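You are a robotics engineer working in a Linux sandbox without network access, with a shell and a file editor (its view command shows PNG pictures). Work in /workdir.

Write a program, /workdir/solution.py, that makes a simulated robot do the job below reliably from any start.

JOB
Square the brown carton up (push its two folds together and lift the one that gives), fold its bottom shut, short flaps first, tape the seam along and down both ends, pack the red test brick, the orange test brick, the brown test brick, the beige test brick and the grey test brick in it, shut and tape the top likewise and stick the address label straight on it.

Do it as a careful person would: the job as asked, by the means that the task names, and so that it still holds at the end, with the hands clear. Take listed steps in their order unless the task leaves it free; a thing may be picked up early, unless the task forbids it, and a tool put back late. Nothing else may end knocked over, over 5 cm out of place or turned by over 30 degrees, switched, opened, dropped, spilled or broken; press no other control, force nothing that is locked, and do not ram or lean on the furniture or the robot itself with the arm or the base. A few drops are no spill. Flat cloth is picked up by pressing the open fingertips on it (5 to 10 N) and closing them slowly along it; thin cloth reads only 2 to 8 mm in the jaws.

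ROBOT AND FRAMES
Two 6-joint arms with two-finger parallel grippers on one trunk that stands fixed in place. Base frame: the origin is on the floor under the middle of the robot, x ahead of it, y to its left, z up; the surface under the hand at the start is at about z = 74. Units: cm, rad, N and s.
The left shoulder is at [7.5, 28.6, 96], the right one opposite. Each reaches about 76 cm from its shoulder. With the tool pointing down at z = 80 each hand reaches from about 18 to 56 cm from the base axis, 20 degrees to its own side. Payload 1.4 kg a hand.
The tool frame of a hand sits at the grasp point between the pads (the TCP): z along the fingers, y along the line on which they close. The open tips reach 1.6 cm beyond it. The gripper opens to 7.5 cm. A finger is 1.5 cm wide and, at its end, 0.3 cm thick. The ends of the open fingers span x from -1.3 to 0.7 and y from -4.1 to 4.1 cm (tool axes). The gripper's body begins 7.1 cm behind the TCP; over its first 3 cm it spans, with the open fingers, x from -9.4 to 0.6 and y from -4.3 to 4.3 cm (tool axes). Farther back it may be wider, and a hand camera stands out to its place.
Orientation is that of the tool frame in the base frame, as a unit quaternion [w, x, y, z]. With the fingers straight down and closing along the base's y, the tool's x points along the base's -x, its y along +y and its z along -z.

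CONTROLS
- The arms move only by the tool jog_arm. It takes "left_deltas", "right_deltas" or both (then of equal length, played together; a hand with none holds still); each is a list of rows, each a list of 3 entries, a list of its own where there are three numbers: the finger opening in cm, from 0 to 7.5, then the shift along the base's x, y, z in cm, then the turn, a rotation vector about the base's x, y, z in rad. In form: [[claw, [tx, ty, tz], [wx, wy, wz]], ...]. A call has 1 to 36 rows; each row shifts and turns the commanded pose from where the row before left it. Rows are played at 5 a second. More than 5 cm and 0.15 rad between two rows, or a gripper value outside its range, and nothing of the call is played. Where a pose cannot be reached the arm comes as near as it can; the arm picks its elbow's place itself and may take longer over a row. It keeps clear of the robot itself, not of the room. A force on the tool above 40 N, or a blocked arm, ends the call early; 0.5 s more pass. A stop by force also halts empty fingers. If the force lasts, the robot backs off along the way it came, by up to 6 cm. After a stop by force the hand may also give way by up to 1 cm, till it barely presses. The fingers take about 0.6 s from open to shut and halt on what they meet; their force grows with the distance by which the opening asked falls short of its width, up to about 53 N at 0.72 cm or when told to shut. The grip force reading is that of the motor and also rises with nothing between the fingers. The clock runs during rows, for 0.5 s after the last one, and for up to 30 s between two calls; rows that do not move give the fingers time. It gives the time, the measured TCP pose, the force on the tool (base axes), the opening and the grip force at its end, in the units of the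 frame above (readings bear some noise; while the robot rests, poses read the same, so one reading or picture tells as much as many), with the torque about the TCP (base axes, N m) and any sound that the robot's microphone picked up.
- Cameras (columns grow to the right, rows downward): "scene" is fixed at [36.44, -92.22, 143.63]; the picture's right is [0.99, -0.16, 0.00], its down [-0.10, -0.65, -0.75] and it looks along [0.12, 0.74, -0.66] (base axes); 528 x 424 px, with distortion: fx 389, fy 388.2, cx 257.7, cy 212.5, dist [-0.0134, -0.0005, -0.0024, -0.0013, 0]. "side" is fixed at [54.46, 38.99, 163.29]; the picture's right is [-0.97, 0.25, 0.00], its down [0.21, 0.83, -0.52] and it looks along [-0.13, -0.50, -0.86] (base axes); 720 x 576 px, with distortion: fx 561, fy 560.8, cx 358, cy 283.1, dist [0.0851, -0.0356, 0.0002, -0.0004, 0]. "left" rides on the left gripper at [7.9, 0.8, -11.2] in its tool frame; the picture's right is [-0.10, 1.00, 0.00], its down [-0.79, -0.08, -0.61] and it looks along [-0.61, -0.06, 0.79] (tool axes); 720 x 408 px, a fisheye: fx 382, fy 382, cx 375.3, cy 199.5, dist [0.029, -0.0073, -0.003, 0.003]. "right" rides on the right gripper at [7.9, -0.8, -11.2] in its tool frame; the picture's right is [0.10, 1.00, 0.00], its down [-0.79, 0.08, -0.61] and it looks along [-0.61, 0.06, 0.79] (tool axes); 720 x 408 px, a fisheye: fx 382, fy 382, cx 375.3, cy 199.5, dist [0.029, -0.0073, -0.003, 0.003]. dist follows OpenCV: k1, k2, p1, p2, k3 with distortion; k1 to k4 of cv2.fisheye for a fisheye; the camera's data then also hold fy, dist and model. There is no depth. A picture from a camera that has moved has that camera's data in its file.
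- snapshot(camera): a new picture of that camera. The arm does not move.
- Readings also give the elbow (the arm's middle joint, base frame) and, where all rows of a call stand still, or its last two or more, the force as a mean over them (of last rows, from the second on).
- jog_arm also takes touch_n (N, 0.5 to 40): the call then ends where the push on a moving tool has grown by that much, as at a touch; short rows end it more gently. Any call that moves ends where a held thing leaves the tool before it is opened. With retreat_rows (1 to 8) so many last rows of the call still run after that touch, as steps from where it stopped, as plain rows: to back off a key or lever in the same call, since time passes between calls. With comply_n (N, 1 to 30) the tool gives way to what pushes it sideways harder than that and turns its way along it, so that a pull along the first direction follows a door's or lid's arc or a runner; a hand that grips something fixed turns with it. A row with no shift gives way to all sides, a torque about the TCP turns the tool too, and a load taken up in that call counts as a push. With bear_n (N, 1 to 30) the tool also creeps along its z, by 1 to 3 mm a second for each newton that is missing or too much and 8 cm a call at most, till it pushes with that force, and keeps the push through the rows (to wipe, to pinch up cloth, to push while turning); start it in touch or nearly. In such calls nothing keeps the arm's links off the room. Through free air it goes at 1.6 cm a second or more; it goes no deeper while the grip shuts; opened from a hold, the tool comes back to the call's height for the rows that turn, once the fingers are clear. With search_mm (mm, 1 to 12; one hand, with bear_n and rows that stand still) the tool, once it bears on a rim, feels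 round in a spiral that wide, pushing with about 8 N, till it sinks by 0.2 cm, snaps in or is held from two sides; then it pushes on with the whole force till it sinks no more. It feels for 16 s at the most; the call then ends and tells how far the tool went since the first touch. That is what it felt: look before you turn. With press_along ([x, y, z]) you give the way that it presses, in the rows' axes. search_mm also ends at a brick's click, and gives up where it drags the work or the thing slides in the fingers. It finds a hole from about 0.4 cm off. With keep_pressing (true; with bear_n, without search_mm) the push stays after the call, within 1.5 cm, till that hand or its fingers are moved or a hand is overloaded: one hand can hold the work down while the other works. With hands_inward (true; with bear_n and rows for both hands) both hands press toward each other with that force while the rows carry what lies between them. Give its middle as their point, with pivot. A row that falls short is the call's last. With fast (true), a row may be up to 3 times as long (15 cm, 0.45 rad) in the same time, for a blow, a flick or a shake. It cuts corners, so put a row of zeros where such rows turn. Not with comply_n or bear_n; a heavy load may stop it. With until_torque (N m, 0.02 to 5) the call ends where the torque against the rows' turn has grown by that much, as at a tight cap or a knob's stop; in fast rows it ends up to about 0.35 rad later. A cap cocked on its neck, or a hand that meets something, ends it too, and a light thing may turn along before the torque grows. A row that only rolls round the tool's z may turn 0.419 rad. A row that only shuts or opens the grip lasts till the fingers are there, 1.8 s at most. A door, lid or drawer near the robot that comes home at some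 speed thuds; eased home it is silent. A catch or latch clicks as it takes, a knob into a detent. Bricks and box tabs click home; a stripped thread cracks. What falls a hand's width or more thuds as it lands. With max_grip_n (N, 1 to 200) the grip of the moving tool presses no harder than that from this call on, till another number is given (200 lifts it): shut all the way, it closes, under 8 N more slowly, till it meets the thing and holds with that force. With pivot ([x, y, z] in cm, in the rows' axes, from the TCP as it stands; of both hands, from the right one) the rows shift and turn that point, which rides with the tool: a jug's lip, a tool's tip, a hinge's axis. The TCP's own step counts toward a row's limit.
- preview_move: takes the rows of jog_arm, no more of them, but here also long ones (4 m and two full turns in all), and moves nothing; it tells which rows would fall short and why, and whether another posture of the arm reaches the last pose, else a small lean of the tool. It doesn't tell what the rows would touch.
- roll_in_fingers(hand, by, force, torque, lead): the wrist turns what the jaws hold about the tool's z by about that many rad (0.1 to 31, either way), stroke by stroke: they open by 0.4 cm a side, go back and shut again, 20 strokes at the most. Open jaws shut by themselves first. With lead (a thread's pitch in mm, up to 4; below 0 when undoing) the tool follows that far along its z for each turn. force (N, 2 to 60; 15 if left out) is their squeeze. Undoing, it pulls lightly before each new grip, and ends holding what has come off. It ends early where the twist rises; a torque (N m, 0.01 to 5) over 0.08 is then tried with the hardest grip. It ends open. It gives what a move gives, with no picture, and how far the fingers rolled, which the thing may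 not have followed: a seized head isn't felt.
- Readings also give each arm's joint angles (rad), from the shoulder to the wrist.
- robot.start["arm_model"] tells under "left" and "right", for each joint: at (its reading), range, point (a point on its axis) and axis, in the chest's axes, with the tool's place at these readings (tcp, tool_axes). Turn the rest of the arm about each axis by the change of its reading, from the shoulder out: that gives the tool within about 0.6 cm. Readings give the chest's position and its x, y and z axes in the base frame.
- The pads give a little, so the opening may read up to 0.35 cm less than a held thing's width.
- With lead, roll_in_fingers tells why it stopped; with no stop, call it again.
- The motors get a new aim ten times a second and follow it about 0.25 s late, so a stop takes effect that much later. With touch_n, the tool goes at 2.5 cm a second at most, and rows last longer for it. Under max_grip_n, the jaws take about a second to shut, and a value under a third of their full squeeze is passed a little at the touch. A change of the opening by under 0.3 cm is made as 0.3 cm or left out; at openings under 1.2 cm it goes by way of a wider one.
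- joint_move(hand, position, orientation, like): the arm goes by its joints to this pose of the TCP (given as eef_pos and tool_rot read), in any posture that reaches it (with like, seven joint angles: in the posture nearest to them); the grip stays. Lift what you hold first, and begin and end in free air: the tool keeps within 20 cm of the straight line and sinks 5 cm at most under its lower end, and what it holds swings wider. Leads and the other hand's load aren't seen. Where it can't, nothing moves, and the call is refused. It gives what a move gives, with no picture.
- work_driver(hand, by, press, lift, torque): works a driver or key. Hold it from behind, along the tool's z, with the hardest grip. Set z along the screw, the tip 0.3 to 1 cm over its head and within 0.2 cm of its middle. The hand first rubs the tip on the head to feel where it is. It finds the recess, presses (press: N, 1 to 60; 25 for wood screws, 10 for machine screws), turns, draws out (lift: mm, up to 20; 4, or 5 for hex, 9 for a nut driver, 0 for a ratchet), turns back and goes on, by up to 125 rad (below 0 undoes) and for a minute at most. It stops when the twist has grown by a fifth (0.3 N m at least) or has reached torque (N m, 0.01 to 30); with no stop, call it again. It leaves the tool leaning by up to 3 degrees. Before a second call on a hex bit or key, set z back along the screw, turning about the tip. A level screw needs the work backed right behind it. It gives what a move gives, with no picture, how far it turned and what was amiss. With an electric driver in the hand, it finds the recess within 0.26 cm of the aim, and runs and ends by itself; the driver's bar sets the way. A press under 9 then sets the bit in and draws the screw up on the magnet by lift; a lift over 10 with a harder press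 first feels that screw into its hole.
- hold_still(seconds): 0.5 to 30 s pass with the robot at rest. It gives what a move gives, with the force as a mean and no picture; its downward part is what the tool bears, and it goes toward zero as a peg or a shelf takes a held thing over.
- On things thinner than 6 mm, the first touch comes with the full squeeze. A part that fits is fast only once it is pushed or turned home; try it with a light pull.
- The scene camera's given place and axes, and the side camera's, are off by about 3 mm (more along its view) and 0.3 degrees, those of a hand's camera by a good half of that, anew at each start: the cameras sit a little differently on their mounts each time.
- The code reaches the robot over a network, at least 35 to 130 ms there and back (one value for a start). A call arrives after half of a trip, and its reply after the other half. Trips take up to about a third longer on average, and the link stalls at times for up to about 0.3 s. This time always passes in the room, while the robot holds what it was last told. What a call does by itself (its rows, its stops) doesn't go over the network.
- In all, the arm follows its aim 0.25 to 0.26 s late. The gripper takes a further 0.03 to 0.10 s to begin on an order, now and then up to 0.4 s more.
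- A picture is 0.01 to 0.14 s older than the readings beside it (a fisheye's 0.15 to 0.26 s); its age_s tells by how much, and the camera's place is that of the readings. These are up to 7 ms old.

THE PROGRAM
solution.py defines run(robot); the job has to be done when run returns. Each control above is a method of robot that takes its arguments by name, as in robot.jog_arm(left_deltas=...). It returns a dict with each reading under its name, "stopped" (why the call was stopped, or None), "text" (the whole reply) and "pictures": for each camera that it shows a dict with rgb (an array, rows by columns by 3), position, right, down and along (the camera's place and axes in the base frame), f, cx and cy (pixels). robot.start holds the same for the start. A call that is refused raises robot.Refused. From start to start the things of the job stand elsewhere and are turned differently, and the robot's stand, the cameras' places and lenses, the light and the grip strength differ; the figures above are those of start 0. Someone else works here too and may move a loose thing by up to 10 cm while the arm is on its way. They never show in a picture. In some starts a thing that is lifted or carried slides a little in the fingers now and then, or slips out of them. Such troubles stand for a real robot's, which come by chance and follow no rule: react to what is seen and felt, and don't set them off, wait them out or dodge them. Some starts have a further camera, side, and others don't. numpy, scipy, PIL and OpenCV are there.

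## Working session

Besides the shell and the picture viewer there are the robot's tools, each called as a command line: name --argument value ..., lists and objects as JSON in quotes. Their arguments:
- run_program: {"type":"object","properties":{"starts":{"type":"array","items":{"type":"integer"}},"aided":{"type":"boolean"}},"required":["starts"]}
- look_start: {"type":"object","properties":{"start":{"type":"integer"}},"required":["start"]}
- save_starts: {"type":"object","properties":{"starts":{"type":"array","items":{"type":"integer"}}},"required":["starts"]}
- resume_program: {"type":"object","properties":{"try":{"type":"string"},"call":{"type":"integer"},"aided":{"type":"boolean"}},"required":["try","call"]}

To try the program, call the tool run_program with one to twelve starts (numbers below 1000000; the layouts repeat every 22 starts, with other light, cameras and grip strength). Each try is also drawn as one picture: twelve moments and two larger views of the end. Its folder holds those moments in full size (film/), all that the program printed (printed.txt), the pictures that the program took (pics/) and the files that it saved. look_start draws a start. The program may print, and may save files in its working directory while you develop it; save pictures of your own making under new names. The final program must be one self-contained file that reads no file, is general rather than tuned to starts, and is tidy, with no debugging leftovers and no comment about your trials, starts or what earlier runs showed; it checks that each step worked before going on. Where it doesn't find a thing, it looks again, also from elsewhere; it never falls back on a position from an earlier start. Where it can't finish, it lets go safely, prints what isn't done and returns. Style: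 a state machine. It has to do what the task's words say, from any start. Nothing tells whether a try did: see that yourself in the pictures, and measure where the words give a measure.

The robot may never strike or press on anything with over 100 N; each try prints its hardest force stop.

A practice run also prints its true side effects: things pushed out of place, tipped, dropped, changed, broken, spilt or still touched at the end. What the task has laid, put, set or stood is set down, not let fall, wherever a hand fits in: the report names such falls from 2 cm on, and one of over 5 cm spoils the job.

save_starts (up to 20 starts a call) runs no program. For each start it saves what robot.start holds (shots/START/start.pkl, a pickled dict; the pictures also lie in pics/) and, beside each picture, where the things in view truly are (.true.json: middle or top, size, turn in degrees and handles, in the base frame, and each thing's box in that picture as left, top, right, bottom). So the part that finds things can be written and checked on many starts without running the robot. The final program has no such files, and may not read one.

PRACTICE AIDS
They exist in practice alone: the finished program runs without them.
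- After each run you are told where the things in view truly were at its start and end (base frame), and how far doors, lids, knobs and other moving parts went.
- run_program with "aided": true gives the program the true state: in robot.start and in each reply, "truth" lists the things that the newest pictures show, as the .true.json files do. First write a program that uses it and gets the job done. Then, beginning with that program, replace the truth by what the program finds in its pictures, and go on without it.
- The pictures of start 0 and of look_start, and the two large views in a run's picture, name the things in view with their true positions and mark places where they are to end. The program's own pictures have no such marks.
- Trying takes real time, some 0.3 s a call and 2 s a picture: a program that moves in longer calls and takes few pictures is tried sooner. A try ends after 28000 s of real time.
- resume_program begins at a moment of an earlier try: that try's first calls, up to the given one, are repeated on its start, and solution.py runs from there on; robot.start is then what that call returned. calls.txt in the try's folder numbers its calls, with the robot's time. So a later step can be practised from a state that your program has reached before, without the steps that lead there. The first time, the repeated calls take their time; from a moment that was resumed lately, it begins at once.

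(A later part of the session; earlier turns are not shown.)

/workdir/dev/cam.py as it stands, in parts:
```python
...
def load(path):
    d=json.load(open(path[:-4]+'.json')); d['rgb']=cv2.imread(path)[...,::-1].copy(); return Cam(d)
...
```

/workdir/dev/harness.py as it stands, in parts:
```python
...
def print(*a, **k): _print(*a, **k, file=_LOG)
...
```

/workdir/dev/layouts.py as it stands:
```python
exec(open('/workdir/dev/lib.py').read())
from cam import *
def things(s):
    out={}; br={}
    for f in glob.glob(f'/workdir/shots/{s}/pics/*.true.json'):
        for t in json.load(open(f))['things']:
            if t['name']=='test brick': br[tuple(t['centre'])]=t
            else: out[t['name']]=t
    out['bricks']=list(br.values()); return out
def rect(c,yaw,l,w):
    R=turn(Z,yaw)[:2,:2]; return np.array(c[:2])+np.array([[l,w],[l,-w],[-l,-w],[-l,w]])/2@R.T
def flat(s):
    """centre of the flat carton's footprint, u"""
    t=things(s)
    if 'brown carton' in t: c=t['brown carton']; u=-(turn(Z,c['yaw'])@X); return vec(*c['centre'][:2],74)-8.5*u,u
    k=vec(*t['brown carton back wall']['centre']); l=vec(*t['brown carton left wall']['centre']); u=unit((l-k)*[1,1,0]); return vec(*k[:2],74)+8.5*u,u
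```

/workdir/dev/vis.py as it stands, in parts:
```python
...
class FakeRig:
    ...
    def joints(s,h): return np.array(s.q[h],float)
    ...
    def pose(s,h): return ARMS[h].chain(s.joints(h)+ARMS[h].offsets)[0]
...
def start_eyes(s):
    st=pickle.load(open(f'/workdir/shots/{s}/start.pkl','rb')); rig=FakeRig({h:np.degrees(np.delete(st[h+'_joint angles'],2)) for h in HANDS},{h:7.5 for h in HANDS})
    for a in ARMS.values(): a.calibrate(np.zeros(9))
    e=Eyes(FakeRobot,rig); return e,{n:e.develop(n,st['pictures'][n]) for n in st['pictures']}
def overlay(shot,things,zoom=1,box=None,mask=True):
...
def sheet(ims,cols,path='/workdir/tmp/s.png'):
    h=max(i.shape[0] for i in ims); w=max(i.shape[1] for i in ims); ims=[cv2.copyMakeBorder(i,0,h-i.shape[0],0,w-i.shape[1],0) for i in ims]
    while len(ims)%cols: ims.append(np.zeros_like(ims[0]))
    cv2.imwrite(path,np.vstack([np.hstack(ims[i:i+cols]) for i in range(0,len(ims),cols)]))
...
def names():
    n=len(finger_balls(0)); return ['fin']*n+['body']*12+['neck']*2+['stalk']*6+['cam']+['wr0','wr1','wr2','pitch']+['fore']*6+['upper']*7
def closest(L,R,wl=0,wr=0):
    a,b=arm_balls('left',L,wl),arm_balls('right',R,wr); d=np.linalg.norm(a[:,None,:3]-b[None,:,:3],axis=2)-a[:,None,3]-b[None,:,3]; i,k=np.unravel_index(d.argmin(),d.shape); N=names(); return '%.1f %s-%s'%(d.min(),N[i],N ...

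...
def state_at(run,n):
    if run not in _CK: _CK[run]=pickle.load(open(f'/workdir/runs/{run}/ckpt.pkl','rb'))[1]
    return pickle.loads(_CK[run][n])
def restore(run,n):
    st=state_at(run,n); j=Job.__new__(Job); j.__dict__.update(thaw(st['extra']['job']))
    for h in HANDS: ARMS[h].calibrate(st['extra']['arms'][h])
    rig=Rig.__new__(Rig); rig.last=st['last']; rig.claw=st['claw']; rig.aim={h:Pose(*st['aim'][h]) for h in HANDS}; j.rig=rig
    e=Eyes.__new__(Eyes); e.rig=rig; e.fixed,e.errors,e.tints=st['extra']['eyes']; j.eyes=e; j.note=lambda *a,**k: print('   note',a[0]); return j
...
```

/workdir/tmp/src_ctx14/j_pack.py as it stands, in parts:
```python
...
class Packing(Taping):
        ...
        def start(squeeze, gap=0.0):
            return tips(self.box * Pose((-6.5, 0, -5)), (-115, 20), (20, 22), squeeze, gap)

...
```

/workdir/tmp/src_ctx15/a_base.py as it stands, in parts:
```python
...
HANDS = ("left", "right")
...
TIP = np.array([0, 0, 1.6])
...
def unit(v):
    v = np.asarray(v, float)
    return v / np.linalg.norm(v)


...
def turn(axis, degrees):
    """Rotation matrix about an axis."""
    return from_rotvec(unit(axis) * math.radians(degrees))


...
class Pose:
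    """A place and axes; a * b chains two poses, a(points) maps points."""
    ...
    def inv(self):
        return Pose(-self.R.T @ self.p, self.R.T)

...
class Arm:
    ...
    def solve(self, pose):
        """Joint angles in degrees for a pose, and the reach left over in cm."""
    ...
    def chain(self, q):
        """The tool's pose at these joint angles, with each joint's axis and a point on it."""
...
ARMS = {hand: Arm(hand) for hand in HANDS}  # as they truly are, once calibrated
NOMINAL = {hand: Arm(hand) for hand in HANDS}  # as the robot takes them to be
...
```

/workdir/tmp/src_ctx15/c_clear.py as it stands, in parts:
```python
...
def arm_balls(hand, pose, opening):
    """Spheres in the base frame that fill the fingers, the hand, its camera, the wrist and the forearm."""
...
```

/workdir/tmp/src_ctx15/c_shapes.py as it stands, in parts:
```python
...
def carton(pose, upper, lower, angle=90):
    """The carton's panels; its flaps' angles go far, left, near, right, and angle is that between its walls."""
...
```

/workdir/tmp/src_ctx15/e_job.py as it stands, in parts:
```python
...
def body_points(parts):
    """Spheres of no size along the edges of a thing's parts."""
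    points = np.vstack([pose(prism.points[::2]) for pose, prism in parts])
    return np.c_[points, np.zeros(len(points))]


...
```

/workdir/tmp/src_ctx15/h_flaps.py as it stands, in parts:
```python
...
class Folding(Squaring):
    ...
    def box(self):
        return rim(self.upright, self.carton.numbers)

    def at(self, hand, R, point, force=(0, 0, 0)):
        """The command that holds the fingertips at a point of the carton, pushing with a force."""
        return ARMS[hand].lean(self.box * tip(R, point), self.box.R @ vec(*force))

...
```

```bash
cd /workdir; for s in 231 234 238; do echo "--- $s"; grep -B4 "the taping was stopped" runs/074_start$s/log.txt | grep "^#.*\(out of reach\|stopped\)\|roll" | sed -E 's/ ?stops so far: [0-9]+//; s/approached as far as the arm can: row [0-9]+//' | cut -c1-230 | head -9; done; echo; grep "tape seen" runs/074_*/log.txt | cut -c1-170
```

```text
--- 231
   #184 roll [14.4  1.4 40. ] -> [-0.9 14.1  0.9] rips 11 true [-0.7 12.6  0.9] h 40 axis [ 0.08 -0.02] F [ -7. -11.  -5.] box [-0.3  1.6] 0 left [5.3 7.  0.7]
#185 t445 jog r p[ 34.9  -2.9 108.2] F[-3. -8. -1.] w2.18 right hand out of reach,  (row 2: the arm would meet the other arm; short by 0.8 cm and 0.0 rad) // the left forearm leant on something, up to 9 N
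   #185 roll [14.2 -0.7 40. ] -> [-0.8 14.3  0.8] rips 11 true [-0.7 12.8  0.7] h 41 axis [ 0.08 -0.03] F [-6. -7. -1.] box [-0.2  1.7] 0 left [5.3 7.  0.7]
   #254 roll [13.6 -5.8 58. ] -> [ 0.3 13.7 -5.3] rips 14 true [ 0.7 13.8 -5.3] h 58 axis [ 0.03 -0.04] F [ 2.  5. -3.] box [-0.1  0.7] 0 left [5.2 5.1 0.9]
#255 t618 jog l p[ 46.7 -18.2  94. ] F[-12.   9.   3.] w0.00 | r p[ 35.   -4.4 101.4] F[-1. -4. -5.] w2.18 right hand out of reach,  (row 7: the arm would meet the other arm; short by 1.0 cm and 0.017 rad)
   #255 roll [14.2 -5.8 45. ] -> [-0.4 14.7 -7. ] rips 14 true [ 0.3 14.1 -7. ] h 48 axis [ 0.02 -0.  ] F [-3. -3. -5.] box [-0.3  1. ] 0 left [4.9 5.  1.3]
#256 t619 jog r p[ 34.9  -4.2 101. ] F[-1. -4. -7.] w2.18 right hand out of reach,  (row 3: the arm would meet the other arm; short by 1.2 cm and 0.0 rad)
   #320 roll [13.6 -0.9 40. ] -> [-0.5 13.8 -1.2] rips 14 true [ 0.2 13.1 -1.3] h 43 axis [ 0.09 -0.04] F [-1.  4. -0.] box [-0.3  1.7] 1 left [6.1 6.9 0.7]
#321 t783 jog r p[ 36.4  -3.3 106.1] F[-4. -3.  4.] w2.18 right hand out of reach,  (row 5: the arm would meet the other arm; short by 0.4 cm and 0.0 rad) // the left forearm leant on something, up to 7 N
--- 234
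   #215 roll [14.4  1.4 40. ] -> [-0.4 14.3  0.6] rips 12 true [-0.9 13.7  0.8] h 40 axis [ 0.03 -0.01] F [-4. -7. -6.] box [2.  0.8] 0 left [1.9 4.9 0.3]
#216 t496 jog r p[ 32.   -2.  107.5] F[3. 1. 0.] w2.18 right hand out of reach,  (row 3: the arm would meet the other arm; short by 0.3 cm and 0.0 rad)
   #216 roll [14.2 -0.7 40. ] -> [ 0.4 15.1 -0.4] rips 12 true [-0.1 14.5 -0.2] h 42 axis [ 0.04 -0.05] F [ 3. -1.  0.] box [2.  0.8] 0 left [1.9 4.9 0.3]
#217 t497 jog r p[ 31.8  -1.9 106.9] F[ 1. -7. -7.] w2.18 right hand out of reach,  (row 2: the arm would meet the other arm; short by 0.6 cm and 0.0 rad)
--- 238
   #191 roll [11.2  1.4 42. ] -> [-0.5 11.   1.1] rips 12 true [-1.   9.9  1.7] h 39 axis [0.02 0.02] F [-3. -4.  2.] box [0.7 0.3] -0 left [3.3 5.1 0.5]
#192 t467 jog r p[ 33.1  -2.2 109.2] F[ -2. -12.  -8.] w2.19 right hand out of reach,  (row 9: the arm would meet the other arm; short by 0.6 cm and 0.0 rad) // the left forearm leant on something, up to 5 N
   #192 roll [14.4  1.4 40. ] -> [-1.  13.4  1.4] rips 12 true [-1.3 12.5  1.8] h 38 axis [ 0.04 -0.01] F [ -8. -10.  -8.] box [0.7 0.3] -0 left [3.3 5.1 0.5]
   #262 roll [11.2  1.4 42. ] -> [-0.8 10.9  0.8] rips 11 true [-1.4  9.7  1.8] h 38 axis [0.04 0.03] F [-2. -3.  2.] box [0.7 0.1] 0 left [3.4 5.6 0.5]
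#263 t652 jog r p[ 33.1  -2.5 108.5] F[-1. -7. -6.] w2.19 right hand out of reach,  (row 8: the arm would meet the other arm; short by 0.3 cm and 0.0 rad) // heard: rip
   #263 roll [14.4  1.4 40. ] -> [-0.5 13.8  0.9] rips 12 true [-0.9 12.7  1.7] h 38 axis [0.03 0.  ] F [-4. -5. -6.] box [0.7 0.1] 0 left [3.4 5.6 0.5]
   #322 roll [ 9.   1.4 48. ] -> [-0.3  8.8  0.9] rips 10 true [-0.7  7.4  1.8] h 44 axis [ 0.06 -0.01] F [-1. -3.  4.] box [0.6 0.2] 0 left [ 5.  10.2  4.4]
#325 t811 jog r p[ 35.3  -4.9 108.6] F[ 1. -3.  3.] w2.19 right hand out of reach,  (row 8: the arm would meet the other arm; short by 0.5 cm and 0.017 rad) // heard: rip
   #325 roll [11.2  1.4 42. ] -> [-0.7 10.4  0.8] rips 11 true [-1.1  9.2  1.7] h 38 axis [0.05 0.  ] F [-0. -4.  3.] box [0.6 0.2] 0 left [3.2 5.1 0.6]

runs/074_start225/log.txt:   TRUE #237 tape seen [0.01 0.31 0.3  0.02 0.01 0.  ] [ 0.73  0.73  0.7   0.71  0.71  0.71  0.41 -0.02 -0.01 -0.01 -0.01] kbf 90; fbf 90; lbf 9
runs/074_start225/log.txt:   TRUE #317 tape seen [0.21 0.22 0.22 0.   0.01 0.02] [0.75 0.73 0.71 0.71 0.72 0.71 0.71 0.71 0.71 0.72 0.27] kbf 90; fbf 90; lbf 91; lw 88; r
runs/074_start225/log.txt:   TRUE #398 tape seen [ inf  inf  inf 0.01 0.   0.  ] [0.72 0.69 0.7  0.7  0.71 0.72 0.72 0.71 0.72 0.72 0.24] kbf 90; fbf 90; lbf 90; lw 88; c
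runs/074_start231/log.txt:   TRUE #499 tape seen [0.43 0.4  0.39 0.79 0.79 0.79] [0.77 0.75 0.73 0.73 0.69 0.7  0.72 0.73 0.75 0.76 0.77] kbf 90; fbf 90; lbf 94; lw 88; r
runs/074_start234/log.txt:   TRUE #330 tape seen [0.3  0.3  0.31 0.76 0.76 0.73] [0.77 0.77 0.75 0.72 0.72 0.58 0.64 0.63 0.66 0.68 0.71] kbf 90; fbf 90; lbf 91; lw 88; r
```

```bash
cd /workdir; dev/ol 074_start225 200 "== tape t391" "== stow_gun" | grep -v "^   look\|heard: rip\(, rip\)*$" ; dev/ol 074_start225 200 "== tape t603" "== stow_gun" | grep -v "^   look\|heard: rip\(, rip\)*$" | tail -22
```

```text
== tape t391 from #173 real 688
   TRUE #185 gun fit [ 0.23 -0.08 -0.11  0.9  -1.63  0.08] 66/120 lw 88; rbf 93; carton [36.7, -35.8, 87.6] yaw -61.0 tilt 90; pe gun [56.3, -53.7, 107.5] yaw 89.0 tilt 93
   #186 roll [-15.6  -5.8 107. ] -> [ -0.1 -15.3  -6.5] rips 0 true [  0.7 -15.4  -6.7] h 109 axis [-0.   -0.02] F [ 0. -2. -2.] box [0.3 0.2] -1 left [-0.6 10.2 -1.3]
#187 t426 jog l p[ 38.5 -23.4  94.4] F[-0.  1.  1.] w5.51 | r p[ 55.3 -52.4 102. ] F[-7.  8. -7.] w2.18 stopped in row 11 (left hand): the held thing left the tool; the commanded pose is now the measu
   #188 roll [-13.6  -5.8 107. ] -> [  2.5 -13.8  -3.3] rips 1 true [  2.5 -14.5  -3. ] h 105 axis [ 0.06 -0.16] F [  0. -19.  -2.] box [0.7 0.1] 2 left [-0.5 10.1 -1.3]
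#189 t431 jog r p[ 53.7 -46.2 112. ] F[-2.  1. -4.] w2.18 heard: snap
   #189 roll [-13.6  -2.5 107. ] -> [ 1.7 -2.5  4.7] rips 1 true [ 1.9 -3.4  4.8] h 127 axis [-0.01 -0.15] F [-1.  2. -4.] box [0.8 0.8] 2 left [-0.6 10.2 -1.4]
   #190 roll [-13.6  -0.6 107. ] -> [ 1.6 -2.2  6.4] rips 1 true [ 1.7 -3.   6.3] h 127 axis [-0.01 -0.14] F [-1. 10. -9.] box [0.7 0.7] 2 left [-0.5 10.2 -1.4]
   #191 roll [-13.6  -0.6 105. ] -> [  1.8 -12.4   2.6] rips 1 true [  1.3 -13.    2.4] h 105 axis [-0.01 -0.11] F [ 0. -1. -4.] box [0.7 0.7] 2 left [-0.5 10.3 -1.2]
   #192 roll [-15.6  -5.8 107. ] -> [  1.4 -14.6  -3.3] rips 1 true [  1.1 -15.2  -3.5] h 107 axis [ 0.  -0.1] F [-1. 12. -8.] box [0.7 0.7] 2 left [-0.5 10.3 -1.2]
   #193 roll [-13.6  -5.8 107. ] -> [  3.3 -12.4  -3.7] rips 2 true [  3.6 -14.5  -3. ] h 105 axis [ 0.07 -0.2 ] F [  1. -21.  -3.] box [0.7 0.7] 2 left [-0.5 10.1 -1.3]
#194 t445 jog r p[ 53.1 -43.9 111.8] F[ 2. -2. -3.] w2.18 heard: snap
   #194 roll [-13.6  -2.5 107. ] -> [2.  0.5 6.2] rips 2 true [2.4 1.  6.5] h 134 axis [-0.02 -0.16] F [ 1. -3. -3.] box [ 0.8 -0.2] 2 left [-0.5 10.1 -1.3]
   #195 roll [-13.6  -0.6 107. ] -> [1.9 0.8 8.2] rips 2 true [2.2 1.3 8.4] h 134 axis [-0.02 -0.15] F [-0.  6. -7.] box [ 0.8 -0.2] 2 left [-0.5 10.1 -1.3]
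   #196 roll [-13.6  -0.6 105. ] -> [  1.7 -12.1   3.4] rips 2 true [  1.1 -11.8   3.2] h 105 axis [-0.02 -0.11] F [ 0. -2. -2.] box [ 0.8 -0.2] 2 left [-0.5 10.3 -1.3]
   #197 roll [-11.1   2.6  86. ] -> [  1.8 -10.8   5.7] rips 2 true [  0.8 -10.6   5.5] h 85 axis [-0.03 -0.08] F [ 2. -8.  1.] box [ 0.8 -0.2] 2 left [-0.5 10.3 -1.3]
   #199 roll [-11.1   1.4  86. ] -> [  0.  -11.3   1.6] rips 3 true [ -0.9 -11.    1.4] h 85 axis [ 0.02 -0.02] F [-1.  1.  1.] box [ 0.8 -0.2] 2 left [-0.5 10.3 -1.3]
   #200 roll [-3.   1.4 80. ] -> [-0.  -3.5  1.5] rips 5 true [-0.4 -3.2  1.5] h 78 axis [ 0.03 -0.04] F [ 1. -5.  7.] box [ 0.8 -0.2] 2 left [-0.5 10.3 -1.3]
   #203 roll [ 9.   1.4 48. ] -> [0.2 9.1 1.7] rips 7 true [-2.   9.8  1.7] h 47 axis [-0.04 -0.03] F [ 1. -2.  7.] box [ 1.9 -1.1] -3 left [ 3.  12.7  1.8]
#206 t486 jog r p[ 32.2 -10.1 107.8] F[ 1. -2.  1.] w2.18 heard: snap
   #206 roll [11.2  1.4 42. ] -> [-0.7 13.  -1.4] rips 7 true [-3.  13.9 -1.5] h 45 axis [-0.07  0.02] F [-0. -2.  1.] box [ 1.7 -1.3] -4 left [2.5 7.3 1. ]
   #207 roll [14.4  1.4 40. ] -> [-0.3 15.   0.5] rips 7 true [-2.8 16.   0.3] h 40 axis [-0.07 -0.01] F [-2. -4. -7.] box [ 1.7 -1.3] -4 left [2.4 7.3 1. ]
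   #208 roll [14.2 -0.7 40. ] -> [ 0.  15.1 -1.4] rips 7 true [-2.4 16.3 -1.6] h 41 axis [-0.07 -0.02] F [-2.  2. -0.] box [ 1.7 -1.3] -4 left [2.4 7.3 1. ]
   #209 roll [13.6 -0.9 40. ] -> [-1.6 12.1 -0.7] rips 7 true [-3.9 13.3 -0.9] h 37 axis [-0.02  0.01] F [ 0.  2. -2.] box [ 1.7 -1.3] -4 left [2.5 7.4 0.9]
   #210 roll [13.6 -5.8 40. ] -> [-0.8 13.  -5.9] rips 7 true [-2.8 13.4 -6.2] h 39 axis [-0.03 -0.01] F [-2.  4.  0.] box [ 1.7 -0.4] -4 left [2.4 7.4 0.9]
   #211 roll [14.2 -5.8 40. ] -> [-0.2 14.9 -6.8] rips 7 true [-2.4 15.  -7. ] h 41 axis [-0.07 -0.01] F [-4. -4. -5.] box [ 1.7 -0.3] -4 left [2.4 7.3 1. ]
   #212 roll [14.2 -0.7 40. ] -> [ 0.  15.1 -1.5] rips 7 true [-2.5 15.3 -1.7] h 41 axis [-0.07 -0.02] F [ 2.  0. -8.] box [ 1.7 -0.3] -4 left [2.4 7.3 1. ]
   #213 roll [13.6 -0.9 40. ] -> [-1.  12.9 -0.7] rips 7 true [-2.9 13.3 -0.9] h 39 axis [-0.04 -0.02] F [-0.  5. -1.] box [ 1.7 -0.3] -4 left [2.3 7.4 1. ]
   #214 roll [13.6 -5.8 40. ] -> [-0.9 13.  -5.8] rips 7 true [-2.9 13.2 -6. ] h 39 axis [-0.03 -0.02] F [-1.  7. -0.] box [ 1.7 -0.1] -4 left [2.3 7.4 1. ]
   #215 roll [14.2 -5.8 40. ] -> [ 0.1 15.1 -6.5] rips 7 true [-2.4 14.9 -6.8] h 41 axis [-0.07 -0.01] F [-1. -3. -5.] box [ 1.7 -0.1] -4 left [2.4 7.3 1.1]
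   #216 roll [14.2 -5.8 45. ] -> [ 0.2 14.9 -6.2] rips 7 true [-2.1 15.1 -6.5] h 46 axis [-0.07 -0.03] F [ 0.  2. -8.] box [ 1.7 -0.1] -4 left [2.5 7.3 1.3]
   #219 roll [19.5 -4.8 70. ] -> [ 0.3 20.2 -5. ] rips 7 true [-2.3 19.9 -5.5] h 71 axis [-0.05 -0.03] F [-3. -2. -7.] box [1.8 0.1] -3 left [22.9 48.2  5.5]
   #220 roll [19.5  9.  65. ] -> [ 0.2 20.3  8.6] rips 7 true [-2.4 20.3  8.3] h 66 axis [-0.05 -0.02] F [-1. -1. -7.] box [1.8 0.1] -3 left [22.9 48.2  5.5]
   TRUE #220 rips Counter({'rip': 7, 'snap': 3}) lw 88; carton [38.5, -36.0, 87.6] yaw -63.0 tilt 90; pe gun [33.9, -14.1, 115.7] yaw -58.0 tilt 91
== stow_gun t526 from #220 real 964
   #275 roll [-13.6  -0.6 105. ] -> [  0.  -12.1   1.1] rips 3 true [ -0.  -12.1   1.4] h 108 axis [-0.02 -0.03] F [ 3. -8.  1.] box [0.4 0.2] -1 left [-0.8 10.2 -1.2]
   #276 roll [-11.1   2.6  86. ] -> [ -0.1 -11.9   3.1] rips 3 true [ -0.3 -11.9   3.4] h 85 axis [-0.   -0.03] F [ 2. -8.  0.] box [0.4 0.2] -1 left [-0.8 10.2 -1.2]
   #278 roll [-11.1   1.4  86. ] -> [ -0.2 -11.1   1. ] rips 3 true [ -0.4 -11.1   1.5] h 86 axis [-0.01 -0.  ] F [-3.  3. -2.] box [0.4 0.2] -1 left [-0.8 10.2 -1.2]
   #279 roll [-3.   1.4 80. ] -> [-0.2 -2.7  1. ] rips 5 true [-0.4 -2.7  1.5] h 81 axis [-0.01 -0.01] F [ 1. -5.  6.] box [0.4 0.2] -1 left [-0.8 10.2 -1.2]
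   #282 roll [ 9.   1.4 48. ] -> [-0.   8.9  1.2] rips 11 true [-1.4  9.   1.7] h 47 axis [-0.02 -0.02] F [ 0. -2.  6.] box [ 0.7 -0.2] -3 left [ 4.4 11.   4. ]
   #285 roll [11.2  1.4 42. ] -> [-0.1 11.3  1.2] rips 11 true [-1.7 11.4  1.7] h 41 axis [-0.02 -0.01] F [-1. -3.  5.] box [ 0.7 -0.2] -3 left [4.7 9.9 1. ]
   #286 roll [14.4  1.4 40. ] -> [-0.  14.9  0.6] rips 11 true [-1.6 15.   0.9] h 39 axis [-0.04 -0.  ] F [-3. -4. -6.] box [ 0.7 -0.2] -3 left [4.7 9.9 1. ]
   #287 roll [14.2 -0.7 40. ] -> [ 0.2 14.9 -1.2] rips 11 true [-1.3 15.4 -0.9] h 40 axis [-0.04 -0.02] F [-0.  1. -1.] box [ 0.7 -0.2] -3 left [4.7 9.9 1. ]
   #288 roll [13.6 -0.9 40. ] -> [-1.1 12.3 -1. ] rips 11 true [-2.2 13.2 -0.8] h 38 axis [ 0.04 -0.01] F [-1.  4. -1.] box [ 1.  -0.3] -1 left [ 4.8 10.   1. ]
   #289 roll [13.6 -5.8 40. ] -> [-0.8 12.9 -5.8] rips 11 true [-1.9 13.2 -5.7] h 39 axis [ 0.03 -0.01] F [-0.  6. -0.] box [1.1 0.3] -1 left [ 4.6 10.   1. ]
   #290 roll [14.2 -5.8 40. ] -> [ 0.1 15.1 -6.5] rips 11 true [-1.4 14.9 -6.4] h 41 axis [ 0.   -0.01] F [-2. -2. -4.] box [1.1 0.4] -1 left [4.6 9.9 1. ]
   #291 roll [14.2 -0.7 40. ] -> [ 0.2 15.1 -1.4] rips 11 true [-1.3 14.9 -1.1] h 41 axis [-0.   -0.02] F [ 1. -1. -9.] box [1.1 0.4] -1 left [4.6 9.9 1. ]
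   #292 roll [13.6 -0.9 40. ] -> [-0.9 12.7 -0.9] rips 11 true [-2.1 13.2 -0.7] h 39 axis [ 0.05 -0.01] F [-1.  5. -1.] box [1.3 0.3] 0 left [ 4.7 10.   1. ]
   #293 roll [13.6 -5.8 40. ] -> [-0.7 13.  -5.9] rips 11 true [-1.8 13.1 -5.7] h 39 axis [ 0.06 -0.01] F [-2.  7.  0.] box [1.3 0.6] 0 left [ 4.7 10.1  0.9]
   #294 roll [14.2 -5.8 40. ] -> [ 0.1 15.1 -6.7] rips 11 true [-1.3 14.8 -6.6] h 41 axis [ 0.02 -0.01] F [-3. -4. -4.] box [1.4 0.5] 0 left [ 4.4 10.1  1. ]
#295 t707 jog r p[ 35.8 -13.  104.2] F[-2.  4. -9.] w2.18 heard: snap
   #295 roll [13.6 -5.8 50. ] -> [-0.2 13.3 -5.9] rips 11 true [-1.5 13.3 -5.7] h 50 axis [ 0.04 -0.03] F [ 1.  5. -9.] box [1.4 0.5] 0 left [ 4.4 10.1  1.1]
   #296 roll [14.2 -5.8 45. ] -> [ 0.4 15.  -6.3] rips 11 true [-1.  14.7 -6.1] h 46 axis [ 0.02 -0.02] F [-0. -2. -1.] box [1.3 0.6] 0 left [ 4.5 10.1  1.4]
   #299 roll [19.5 -4.8 70. ] -> [ 0.6 20.2 -4.6] rips 11 true [-0.9 19.5 -4.5] h 70 axis [ 0.02 -0.03] F [ 1. -2. -8.] box [1.3 0.6] 0 left [22.6 48.7  7. ]
   #300 roll [19.5  9.  65. ] -> [ 0.4 20.3  8.6] rips 11 true [-1.  19.7  8.8] h 65 axis [ 0.01 -0.02] F [ -3.  -3. -10.] box [1.3 0.6] 0 left [22.5 48.6  7.1]
   TRUE #300 rips Counter({'rip': 11, 'snap': 1}) lw 88; rbf 93; carton [39.9, -37.0, 87.6] yaw -62.0 tilt 90; pe gun [36.5, -14.9, 116.2] yaw -61.0 tilt 91
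== stow_gun t722 from #300 real 1360
```

```bash
cd /workdir; cat > tmp/t57.py <<'E'
exec(open('/workdir/dev/vis.py').read())
for run,n in (('074_start231',185),('074_start231',255),('074_start234',216),('074_start238',192),('074_start238',325),('073_start203',339),('074_start234',302),('074_start231',474)):
    st=state_at(run,n); j=restore(run,n)
    S={h:Pose(*st['sent'][h]) for h in HANDS}; P={h:j.rig.pose(h) for h in HANDS}
    gun=body_points([(P['right']*a,b) for a,b in j.loads['right']]) if j.loads['right'] else None
    L=arm_balls('left',P['left'],0); d=np.linalg.norm(L[:,None,:3]-gun[None,:,:3],axis=2)-L[:,None,3]; i,k=np.unravel_index(d.argmin(),d.shape)
    print(run,n,'box',j.carton.numbers[:3].round(1),'cmd',closest(S['left'],S['right']),'| meas',closest(P['left'],P['right']),'| gun %.1f'%d.min(),names()[i],j.box.inv()(gun[k,:3]).round(0),'| qL',j.rig.joints('left').round(0),'cmd',NOMINAL['left'].solve(S['left'])[0].round(0))
E
python3 tmp/t57.py; cat src/c_clear.py; grep -n "^GUN\|^ROLLER\|^BALANCE" -A7 src/c_shapes.py | head -30
```

```text
074_start231 185 box [ 43.4 -27.8  20.6] cmd 5.6 fore-body | meas 5.9 fore-body | gun 4.6 fore [ 2. 34. 22.] | qL [34. 67. 43. 18. 21. 18.] cmd [34. 74. 42. 26. 28. 15.]
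074_start231 255 box [ 44.3 -27.5  23.8] cmd 5.0 fore-fin | meas 6.6 fore-fin | gun 3.5 fore [ 2. 32. 16.] | qL [35. 72. 31. 18. 25. 24.] cmd [35. 74. 33. 20. 27. 24.]
074_start234 216 box [ 42.9 -27.1  28.9] cmd 5.4 fore-fin | meas 5.5 fore-fin | gun 3.2 fore [ 2. 35. 21.] | qL [36. 58. 61. -2. 30. 29.] cmd [37. 64. 63.  4. 34. 27.]
074_start238 192 box [ 44.  -25.5  28.4] cmd 4.8 fore-fin | meas 6.0 fore-fin | gun 3.4 fore [ 2. 34. 23.] | qL [37. 58. 61. -6. 31. 25.] cmd [37. 63. 64.  1. 36. 23.]
074_start238 325 box [ 43.2 -25.5  23.7] cmd 5.5 fore-fin | meas 7.0 fore-fin | gun 4.6 fore [ 2. 30. 22.] | qL [37. 61. 53.  2. 27. 20.] cmd [37. 67. 55.  9. 32. 18.]
073_start203 339 box [ 44.3 -33.1  28.5] cmd 9.1 fore-fin | meas 8.2 fore-fin | gun 3.7 fin [ 2. 12.  3.] | qL [42. 75. 27.  8. 35. 32.] cmd [42. 78. 33. 14. 37. 31.]
074_start234 302 box [ 44.5 -26.1  29.6] cmd 7.3 fore-fin | meas 7.4 fore-fin | gun 5.3 body [ 2. 14.  7.] | qL [35. 59. 58. -0. 30. 28.] cmd [35. 66. 59.  7. 34. 26.]
074_start231 474 box [ 44.8 -28.1  27.3] cmd 8.5 fore-fin | meas 6.4 fore-fin | gun 4.6 fore [ 2. 33. 19.] | qL [36. 69. 39.  8. 30. 29.] cmd [36. 76. 39. 19. 31. 27.]


class Block:
    """An upright or tilted box that the hands keep clear of."""

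    def __init__(self, pose, size):
        self.pose, self.half = pose, np.asarray(size, float) / 2

    def distance(self, points):
        q = np.abs(self.pose.inv()(points)) - self.half
        return np.linalg.norm(np.maximum(q, 0), axis=-1) + np.minimum(q.max(-1), 0)


def blocks_of(parts):
    """A block round each of a thing's parts."""
    return [Block(pose * Pose((prism.corners.min(0) + prism.corners.max(0)) / 2), np.ptp(prism.corners, axis=0)) for pose, prism in parts]


@lru_cache(maxsize=64)
def finger_balls(opening):
    """Spheres (x, y, z, radius) in the tool frame that fill the two wedge-shaped fingers."""
    balls = []
    for t in np.linspace(0, 1, 9):
        r = 0.15 + 1.2 * t
        for x in np.linspace(0.7 - r, -1.3 - 8.1 * t + r, 2 + int(4 * t)):
            balls += [(x, side * (opening / 2 + r), 1.45 - 8.4 * t, r) for side in (1, -1)]
    return np.array(balls)


def arm_balls(hand, pose, opening):
    """Spheres in the base frame that fill the fingers, the hand, its camera, the wrist and the forearm."""
    arm = ARMS[hand]
    own = [(x, y, -8.6, 1.6) for x in (-7.9, -5.6, -3.2, -0.9) for y in (-2.8, 0, 2.8)]
    own += [(-4.4, 0, z, 3.1) for z in (-11.5, -14)]
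    own += [(x, -0.1 * arm.sign * x, -11.8, 0.7) for x in np.linspace(0, 7, 6)] + [(8.6, -0.8 * arm.sign, -12.1, 2.0)]
    balls = np.vstack([finger_balls(opening), own])
    balls[:, :3] = pose(balls[:, :3])
    _, axes, at = arm.chain(arm.solve(pose)[0])
    up, fore = -arm.sign * axes[4], unit(turn(axes[2], arm.FORE_TILT) @ (at[3] - at[2]))
    rest = [(*at[4], 3.6), (*(at[4] + 4 * up), 3.4), (*(at[4] + 7.5 * up), 3.0), (*at[3], 4.0)]
    rest += [(*(at[3] - t * fore), 3.2) for t in np.linspace(4, 24, 6)]
    rest += [(*(at[1] + t * (at[2] - at[1])), 4.2) for t in np.linspace(0, 1, 7)]
    return np.vstack([balls, rest])


def clearance(balls, blocks):
    """The least gap between spheres and blocks."""
    return min(((block.distance(balls[:, :3]) - balls[:, 3]).min() for block in blocks), default=np.inf)


def apart(balls, others):
    """The least gap between two sets of spheres."""
    return (np.linalg.norm(balls[:, None, :3] - others[:, :3], axis=2) - balls[:, 3:] - others[:, 3]).min()


PLATE = Block(Pose((3.5, 0, 87)), (27, 88, 5))  # the arms' own mounting plate


def ease(hand, *poses):
    """The least margin, in degrees, to the arm's limits; a cm of room to the robot's own body counts as five."""
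    worst = ARMS[hand].margin(*poses)
    for pose in poses:
        balls = arm_balls(hand, pose, 3)
        worst = min(worst, 5 * min(apart(balls[:-13], balls[-7:]), clearance(balls[:-7], [PLATE]) - 1))
    return worst
116:ROLLER, ROLL, BALANCE = 1.2, vec(-10.45, 5.9, 0), vec(-12, 5, 0)
117-HANDLE = [(a * x, a * y) for a in (1, -1) for x, y in ((1.05, -1.3), (1.05, 1.3), (0.75, 1.6), (-0.75, 1.6))]
118:GUN = [(Pose((0, 3.2, 0), frame(X, Y)), Prism(HANDLE, -29.2, -16.6, "plastic")),
119-       (Pose(ROLL), disc(0, 0, 5.33, (-2.4, 2.5), "tape")), (Pose(ROLL), disc(0, 0, 3.6, (2.5, 2.55), "plastic")),
120-       (Pose(), disc(0, 0, ROLLER, (2.5, 2.6), "hole", 12))]
121-
122-LABEL = slab((-5.7, 5.7), (-3.8, 3.8), (-0.02, 0.02), "white")
123-LABEL_HEIGHT, FEEDER = 7.5, vec(11.8, 12, 7.5)
124-
125-
```

```bash
cd /workdir; ls runs/074_start238/film/; python3 - <<'E'
import cv2
im=cv2.imread('/workdir/runs/074_start238/film.png'); print(im.shape)
h=im.shape[0]; cv2.imwrite('/workdir/tmp/s.png',im[int(h*.55):])
E
```

```text
00_0s.png
01_82s.png
02_167s.png
03_306s.png
04_516s.png
05_595s.png
06_731s.png
07_877s.png
08_1047s.png
09_1147s.png
10_1211s.png
11_1314s.png
(1000, 1280, 3)
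```

View /workdir/tmp/s.png

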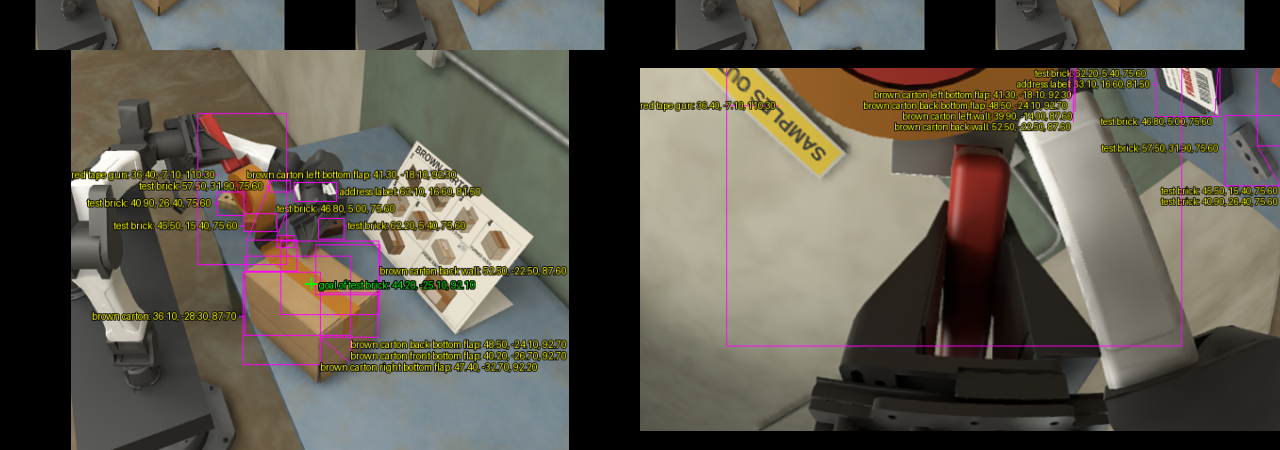

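```bash
cd /workdir; cat > tmp/t57.py <<'E'
exec(open('/workdir/dev/vis.py').read())
def fore_frame(hand,pose):
    arm=ARMS[hand]; _,axes,at=arm.chain(arm.solve(pose)[0]); x=unit(turn(axes[2],arm.FORE_TILT)@(at[3]-at[2]))
    return Pose(at[2],np.column_stack([x,axes[2],np.cross(x,axes[2])]))
for run,n,w in (('074_start231',184,'touch'),('074_start231',185,'both'),('074_start231',255,'meet'),('074_start231',321,'both'),('074_start234',216,'meet'),('074_start238',192,'both'),('074_start238',263,'meet'),('074_start238',325,'meet'),('073_start203',339,'ok'),('074_start234',302,'ok'),('074_start234',303,'ok'),('074_start231',472,'ok'),('074_start231',474,'ok')):
    st=state_at(run,n); j=restore(run,n)
    S={h:Pose(*st['sent'][h]) for h in HANDS}; P={h:j.rig.pose(h) for h in HANDS}
    F=fore_frame('left',P['left']).inv(); G=P['right']*j.gun_grip.inv()
    FS=fore_frame('left',S['left']).inv()
    print(run[-3:],n,w,'handle end',F(G((-29.2,3.2,0))).round(1),'mid',F(G((-23,3.2,0))).round(1),'| tip meas',F(P['right'](TIP)).round(1),'cmd',FS(S['right'](TIP)).round(1),'body',FS(S['right']((-4,0,-8.6))).round(1), 'wrist',F(ARMS['left'].chain(j.rig.joints('left')+ARMS['left'].offsets)[2][3]).round(1))
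E
python3 tmp/t57.py
cat > tmp/t58.py <<'E'
exec(open('/workdir/dev/vis.py').read())
st=pickle.load(open('/workdir/shots/0/start.pkl','rb')); e,sh=start_eyes(0)
ims=[cv2.resize(overlay(sh['side'],[],1)[0:330,0:720],None,fx=1.6,fy=1.6)]
sheet(ims,1)
E
python3 tmp/t58.py
```

```text
231 184 touch handle end [ 6.7 -7.  11.9] mid [11.5 -9.9  9.1] | tip meas [ 15.8 -10.3   7.7] cmd [11.4 -9.1 13.3] body [  1.2 -13.1  12.8] wrist [24.5  0.   6. ]
231 185 both handle end [ 6.7 -7.  11.9] mid [11.5 -9.9  9.1] | tip meas [ 15.8 -10.3   7.6] cmd [12.2 -9.2 11.8] body [  2.  -13.2  11.3] wrist [24.5 -0.   6. ]
231 255 meet handle end [ 9.1 -8.1  8. ] mid [ 13.5 -10.3   4.2] | tip meas [ 17.4 -10.1   1.9] cmd [15.9 -8.9  6. ] body [  6.4 -13.9   7.7] wrist [24.5  0.   6. ]
231 321 both handle end [ 8.  -7.7 11.5] mid [ 12.4 -10.6   8.1] | tip meas [ 16.7 -10.5   6.6] cmd [ 16.  -12.6  10.3] body [  5.2 -14.6  10.2] wrist [24.5  0.   6. ]
234 216 meet handle end [ 5.1 -7.7  8.2] mid [10.7 -9.7  6.5] | tip meas [15.2 -9.2  6. ] cmd [11.6 -8.3  9.7] body [  2.4 -14.1   8.1] wrist [24.5 -0.   6. ]
238 192 both handle end [ 4.7 -8.6  9.1] mid [ 10.2 -10.8   7.6] | tip meas [14.6 -9.8  7.3] cmd [10.3 -6.7 11.8] body [  1.4 -12.7   9.5] wrist [24.5  0.   6. ]
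238 263 meet handle end [ 5.1 -7.9  8.9] mid [ 10.6 -10.1   7.3] | tip meas [ 15.2 -10.    6.6] cmd [11.1 -7.6 12.3] body [  2.1 -13.4   9.9] wrist [24.5  0.   6. ]
238 325 meet handle end [ 7.6 -8.1 11.2] mid [ 12.8 -10.6   9.1] | tip meas [ 17.2 -10.8   8. ] cmd [13.6 -7.4 11.5] body [  4.2 -13.   10.6] wrist [24.5  0.   6. ]
203 339 ok handle end [ 10.7 -10.9   7.3] mid [ 15.8 -12.7   4.3] | tip meas [ 20.  -11.5   2.4] cmd [ 19.1 -12.3   9.4] body [ 10.  -18.4   9.6] wrist [24.5  0.   6. ]
234 302 ok handle end [ 7.5 -9.1 11.3] mid [ 13.  -11.2   9.5] | tip meas [ 17.4 -11.    8.7] cmd [13.4 -9.6 11.3] body [  4.1 -15.4  11. ] wrist [24.5  0.   6. ]
234 303 ok handle end [ 4.9 -7.5  8.9] mid [10.4 -9.7  7.2] | tip meas [14.9 -9.5  6.5] cmd [ 9.6 -8.  12.3] body [  0.3 -13.8  10.9] wrist [24.5  0.   6. ]
231 472 ok handle end [ 5.2 -7.7 11.8] mid [10.4 -9.7  9.1] | tip meas [14.6 -9.4  7.6] cmd [11.1 -8.9 14. ] body [  1.7 -14.5  14. ] wrist [24.5  0.   6. ]
231 474 ok handle end [ 6.9 -8.3 10.4] mid [ 12.1 -10.5   7.8] | tip meas [ 16.4 -10.3   6.4] cmd [ 15.6 -12.4  12.3] body [  5.4 -16.3  11.6] wrist [24.5 -0.   6. ]
```

View /workdir/tmp/s.png

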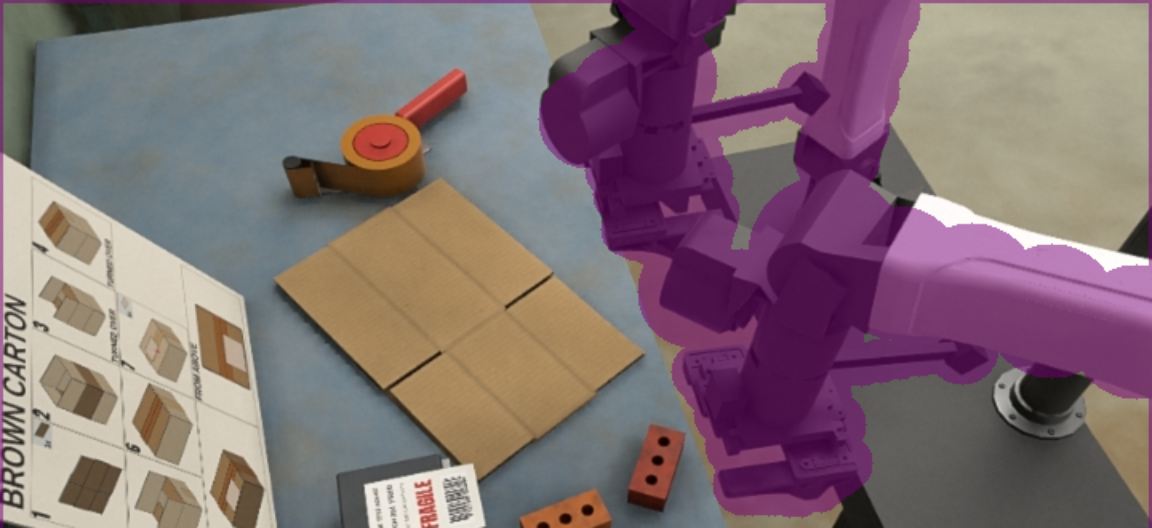

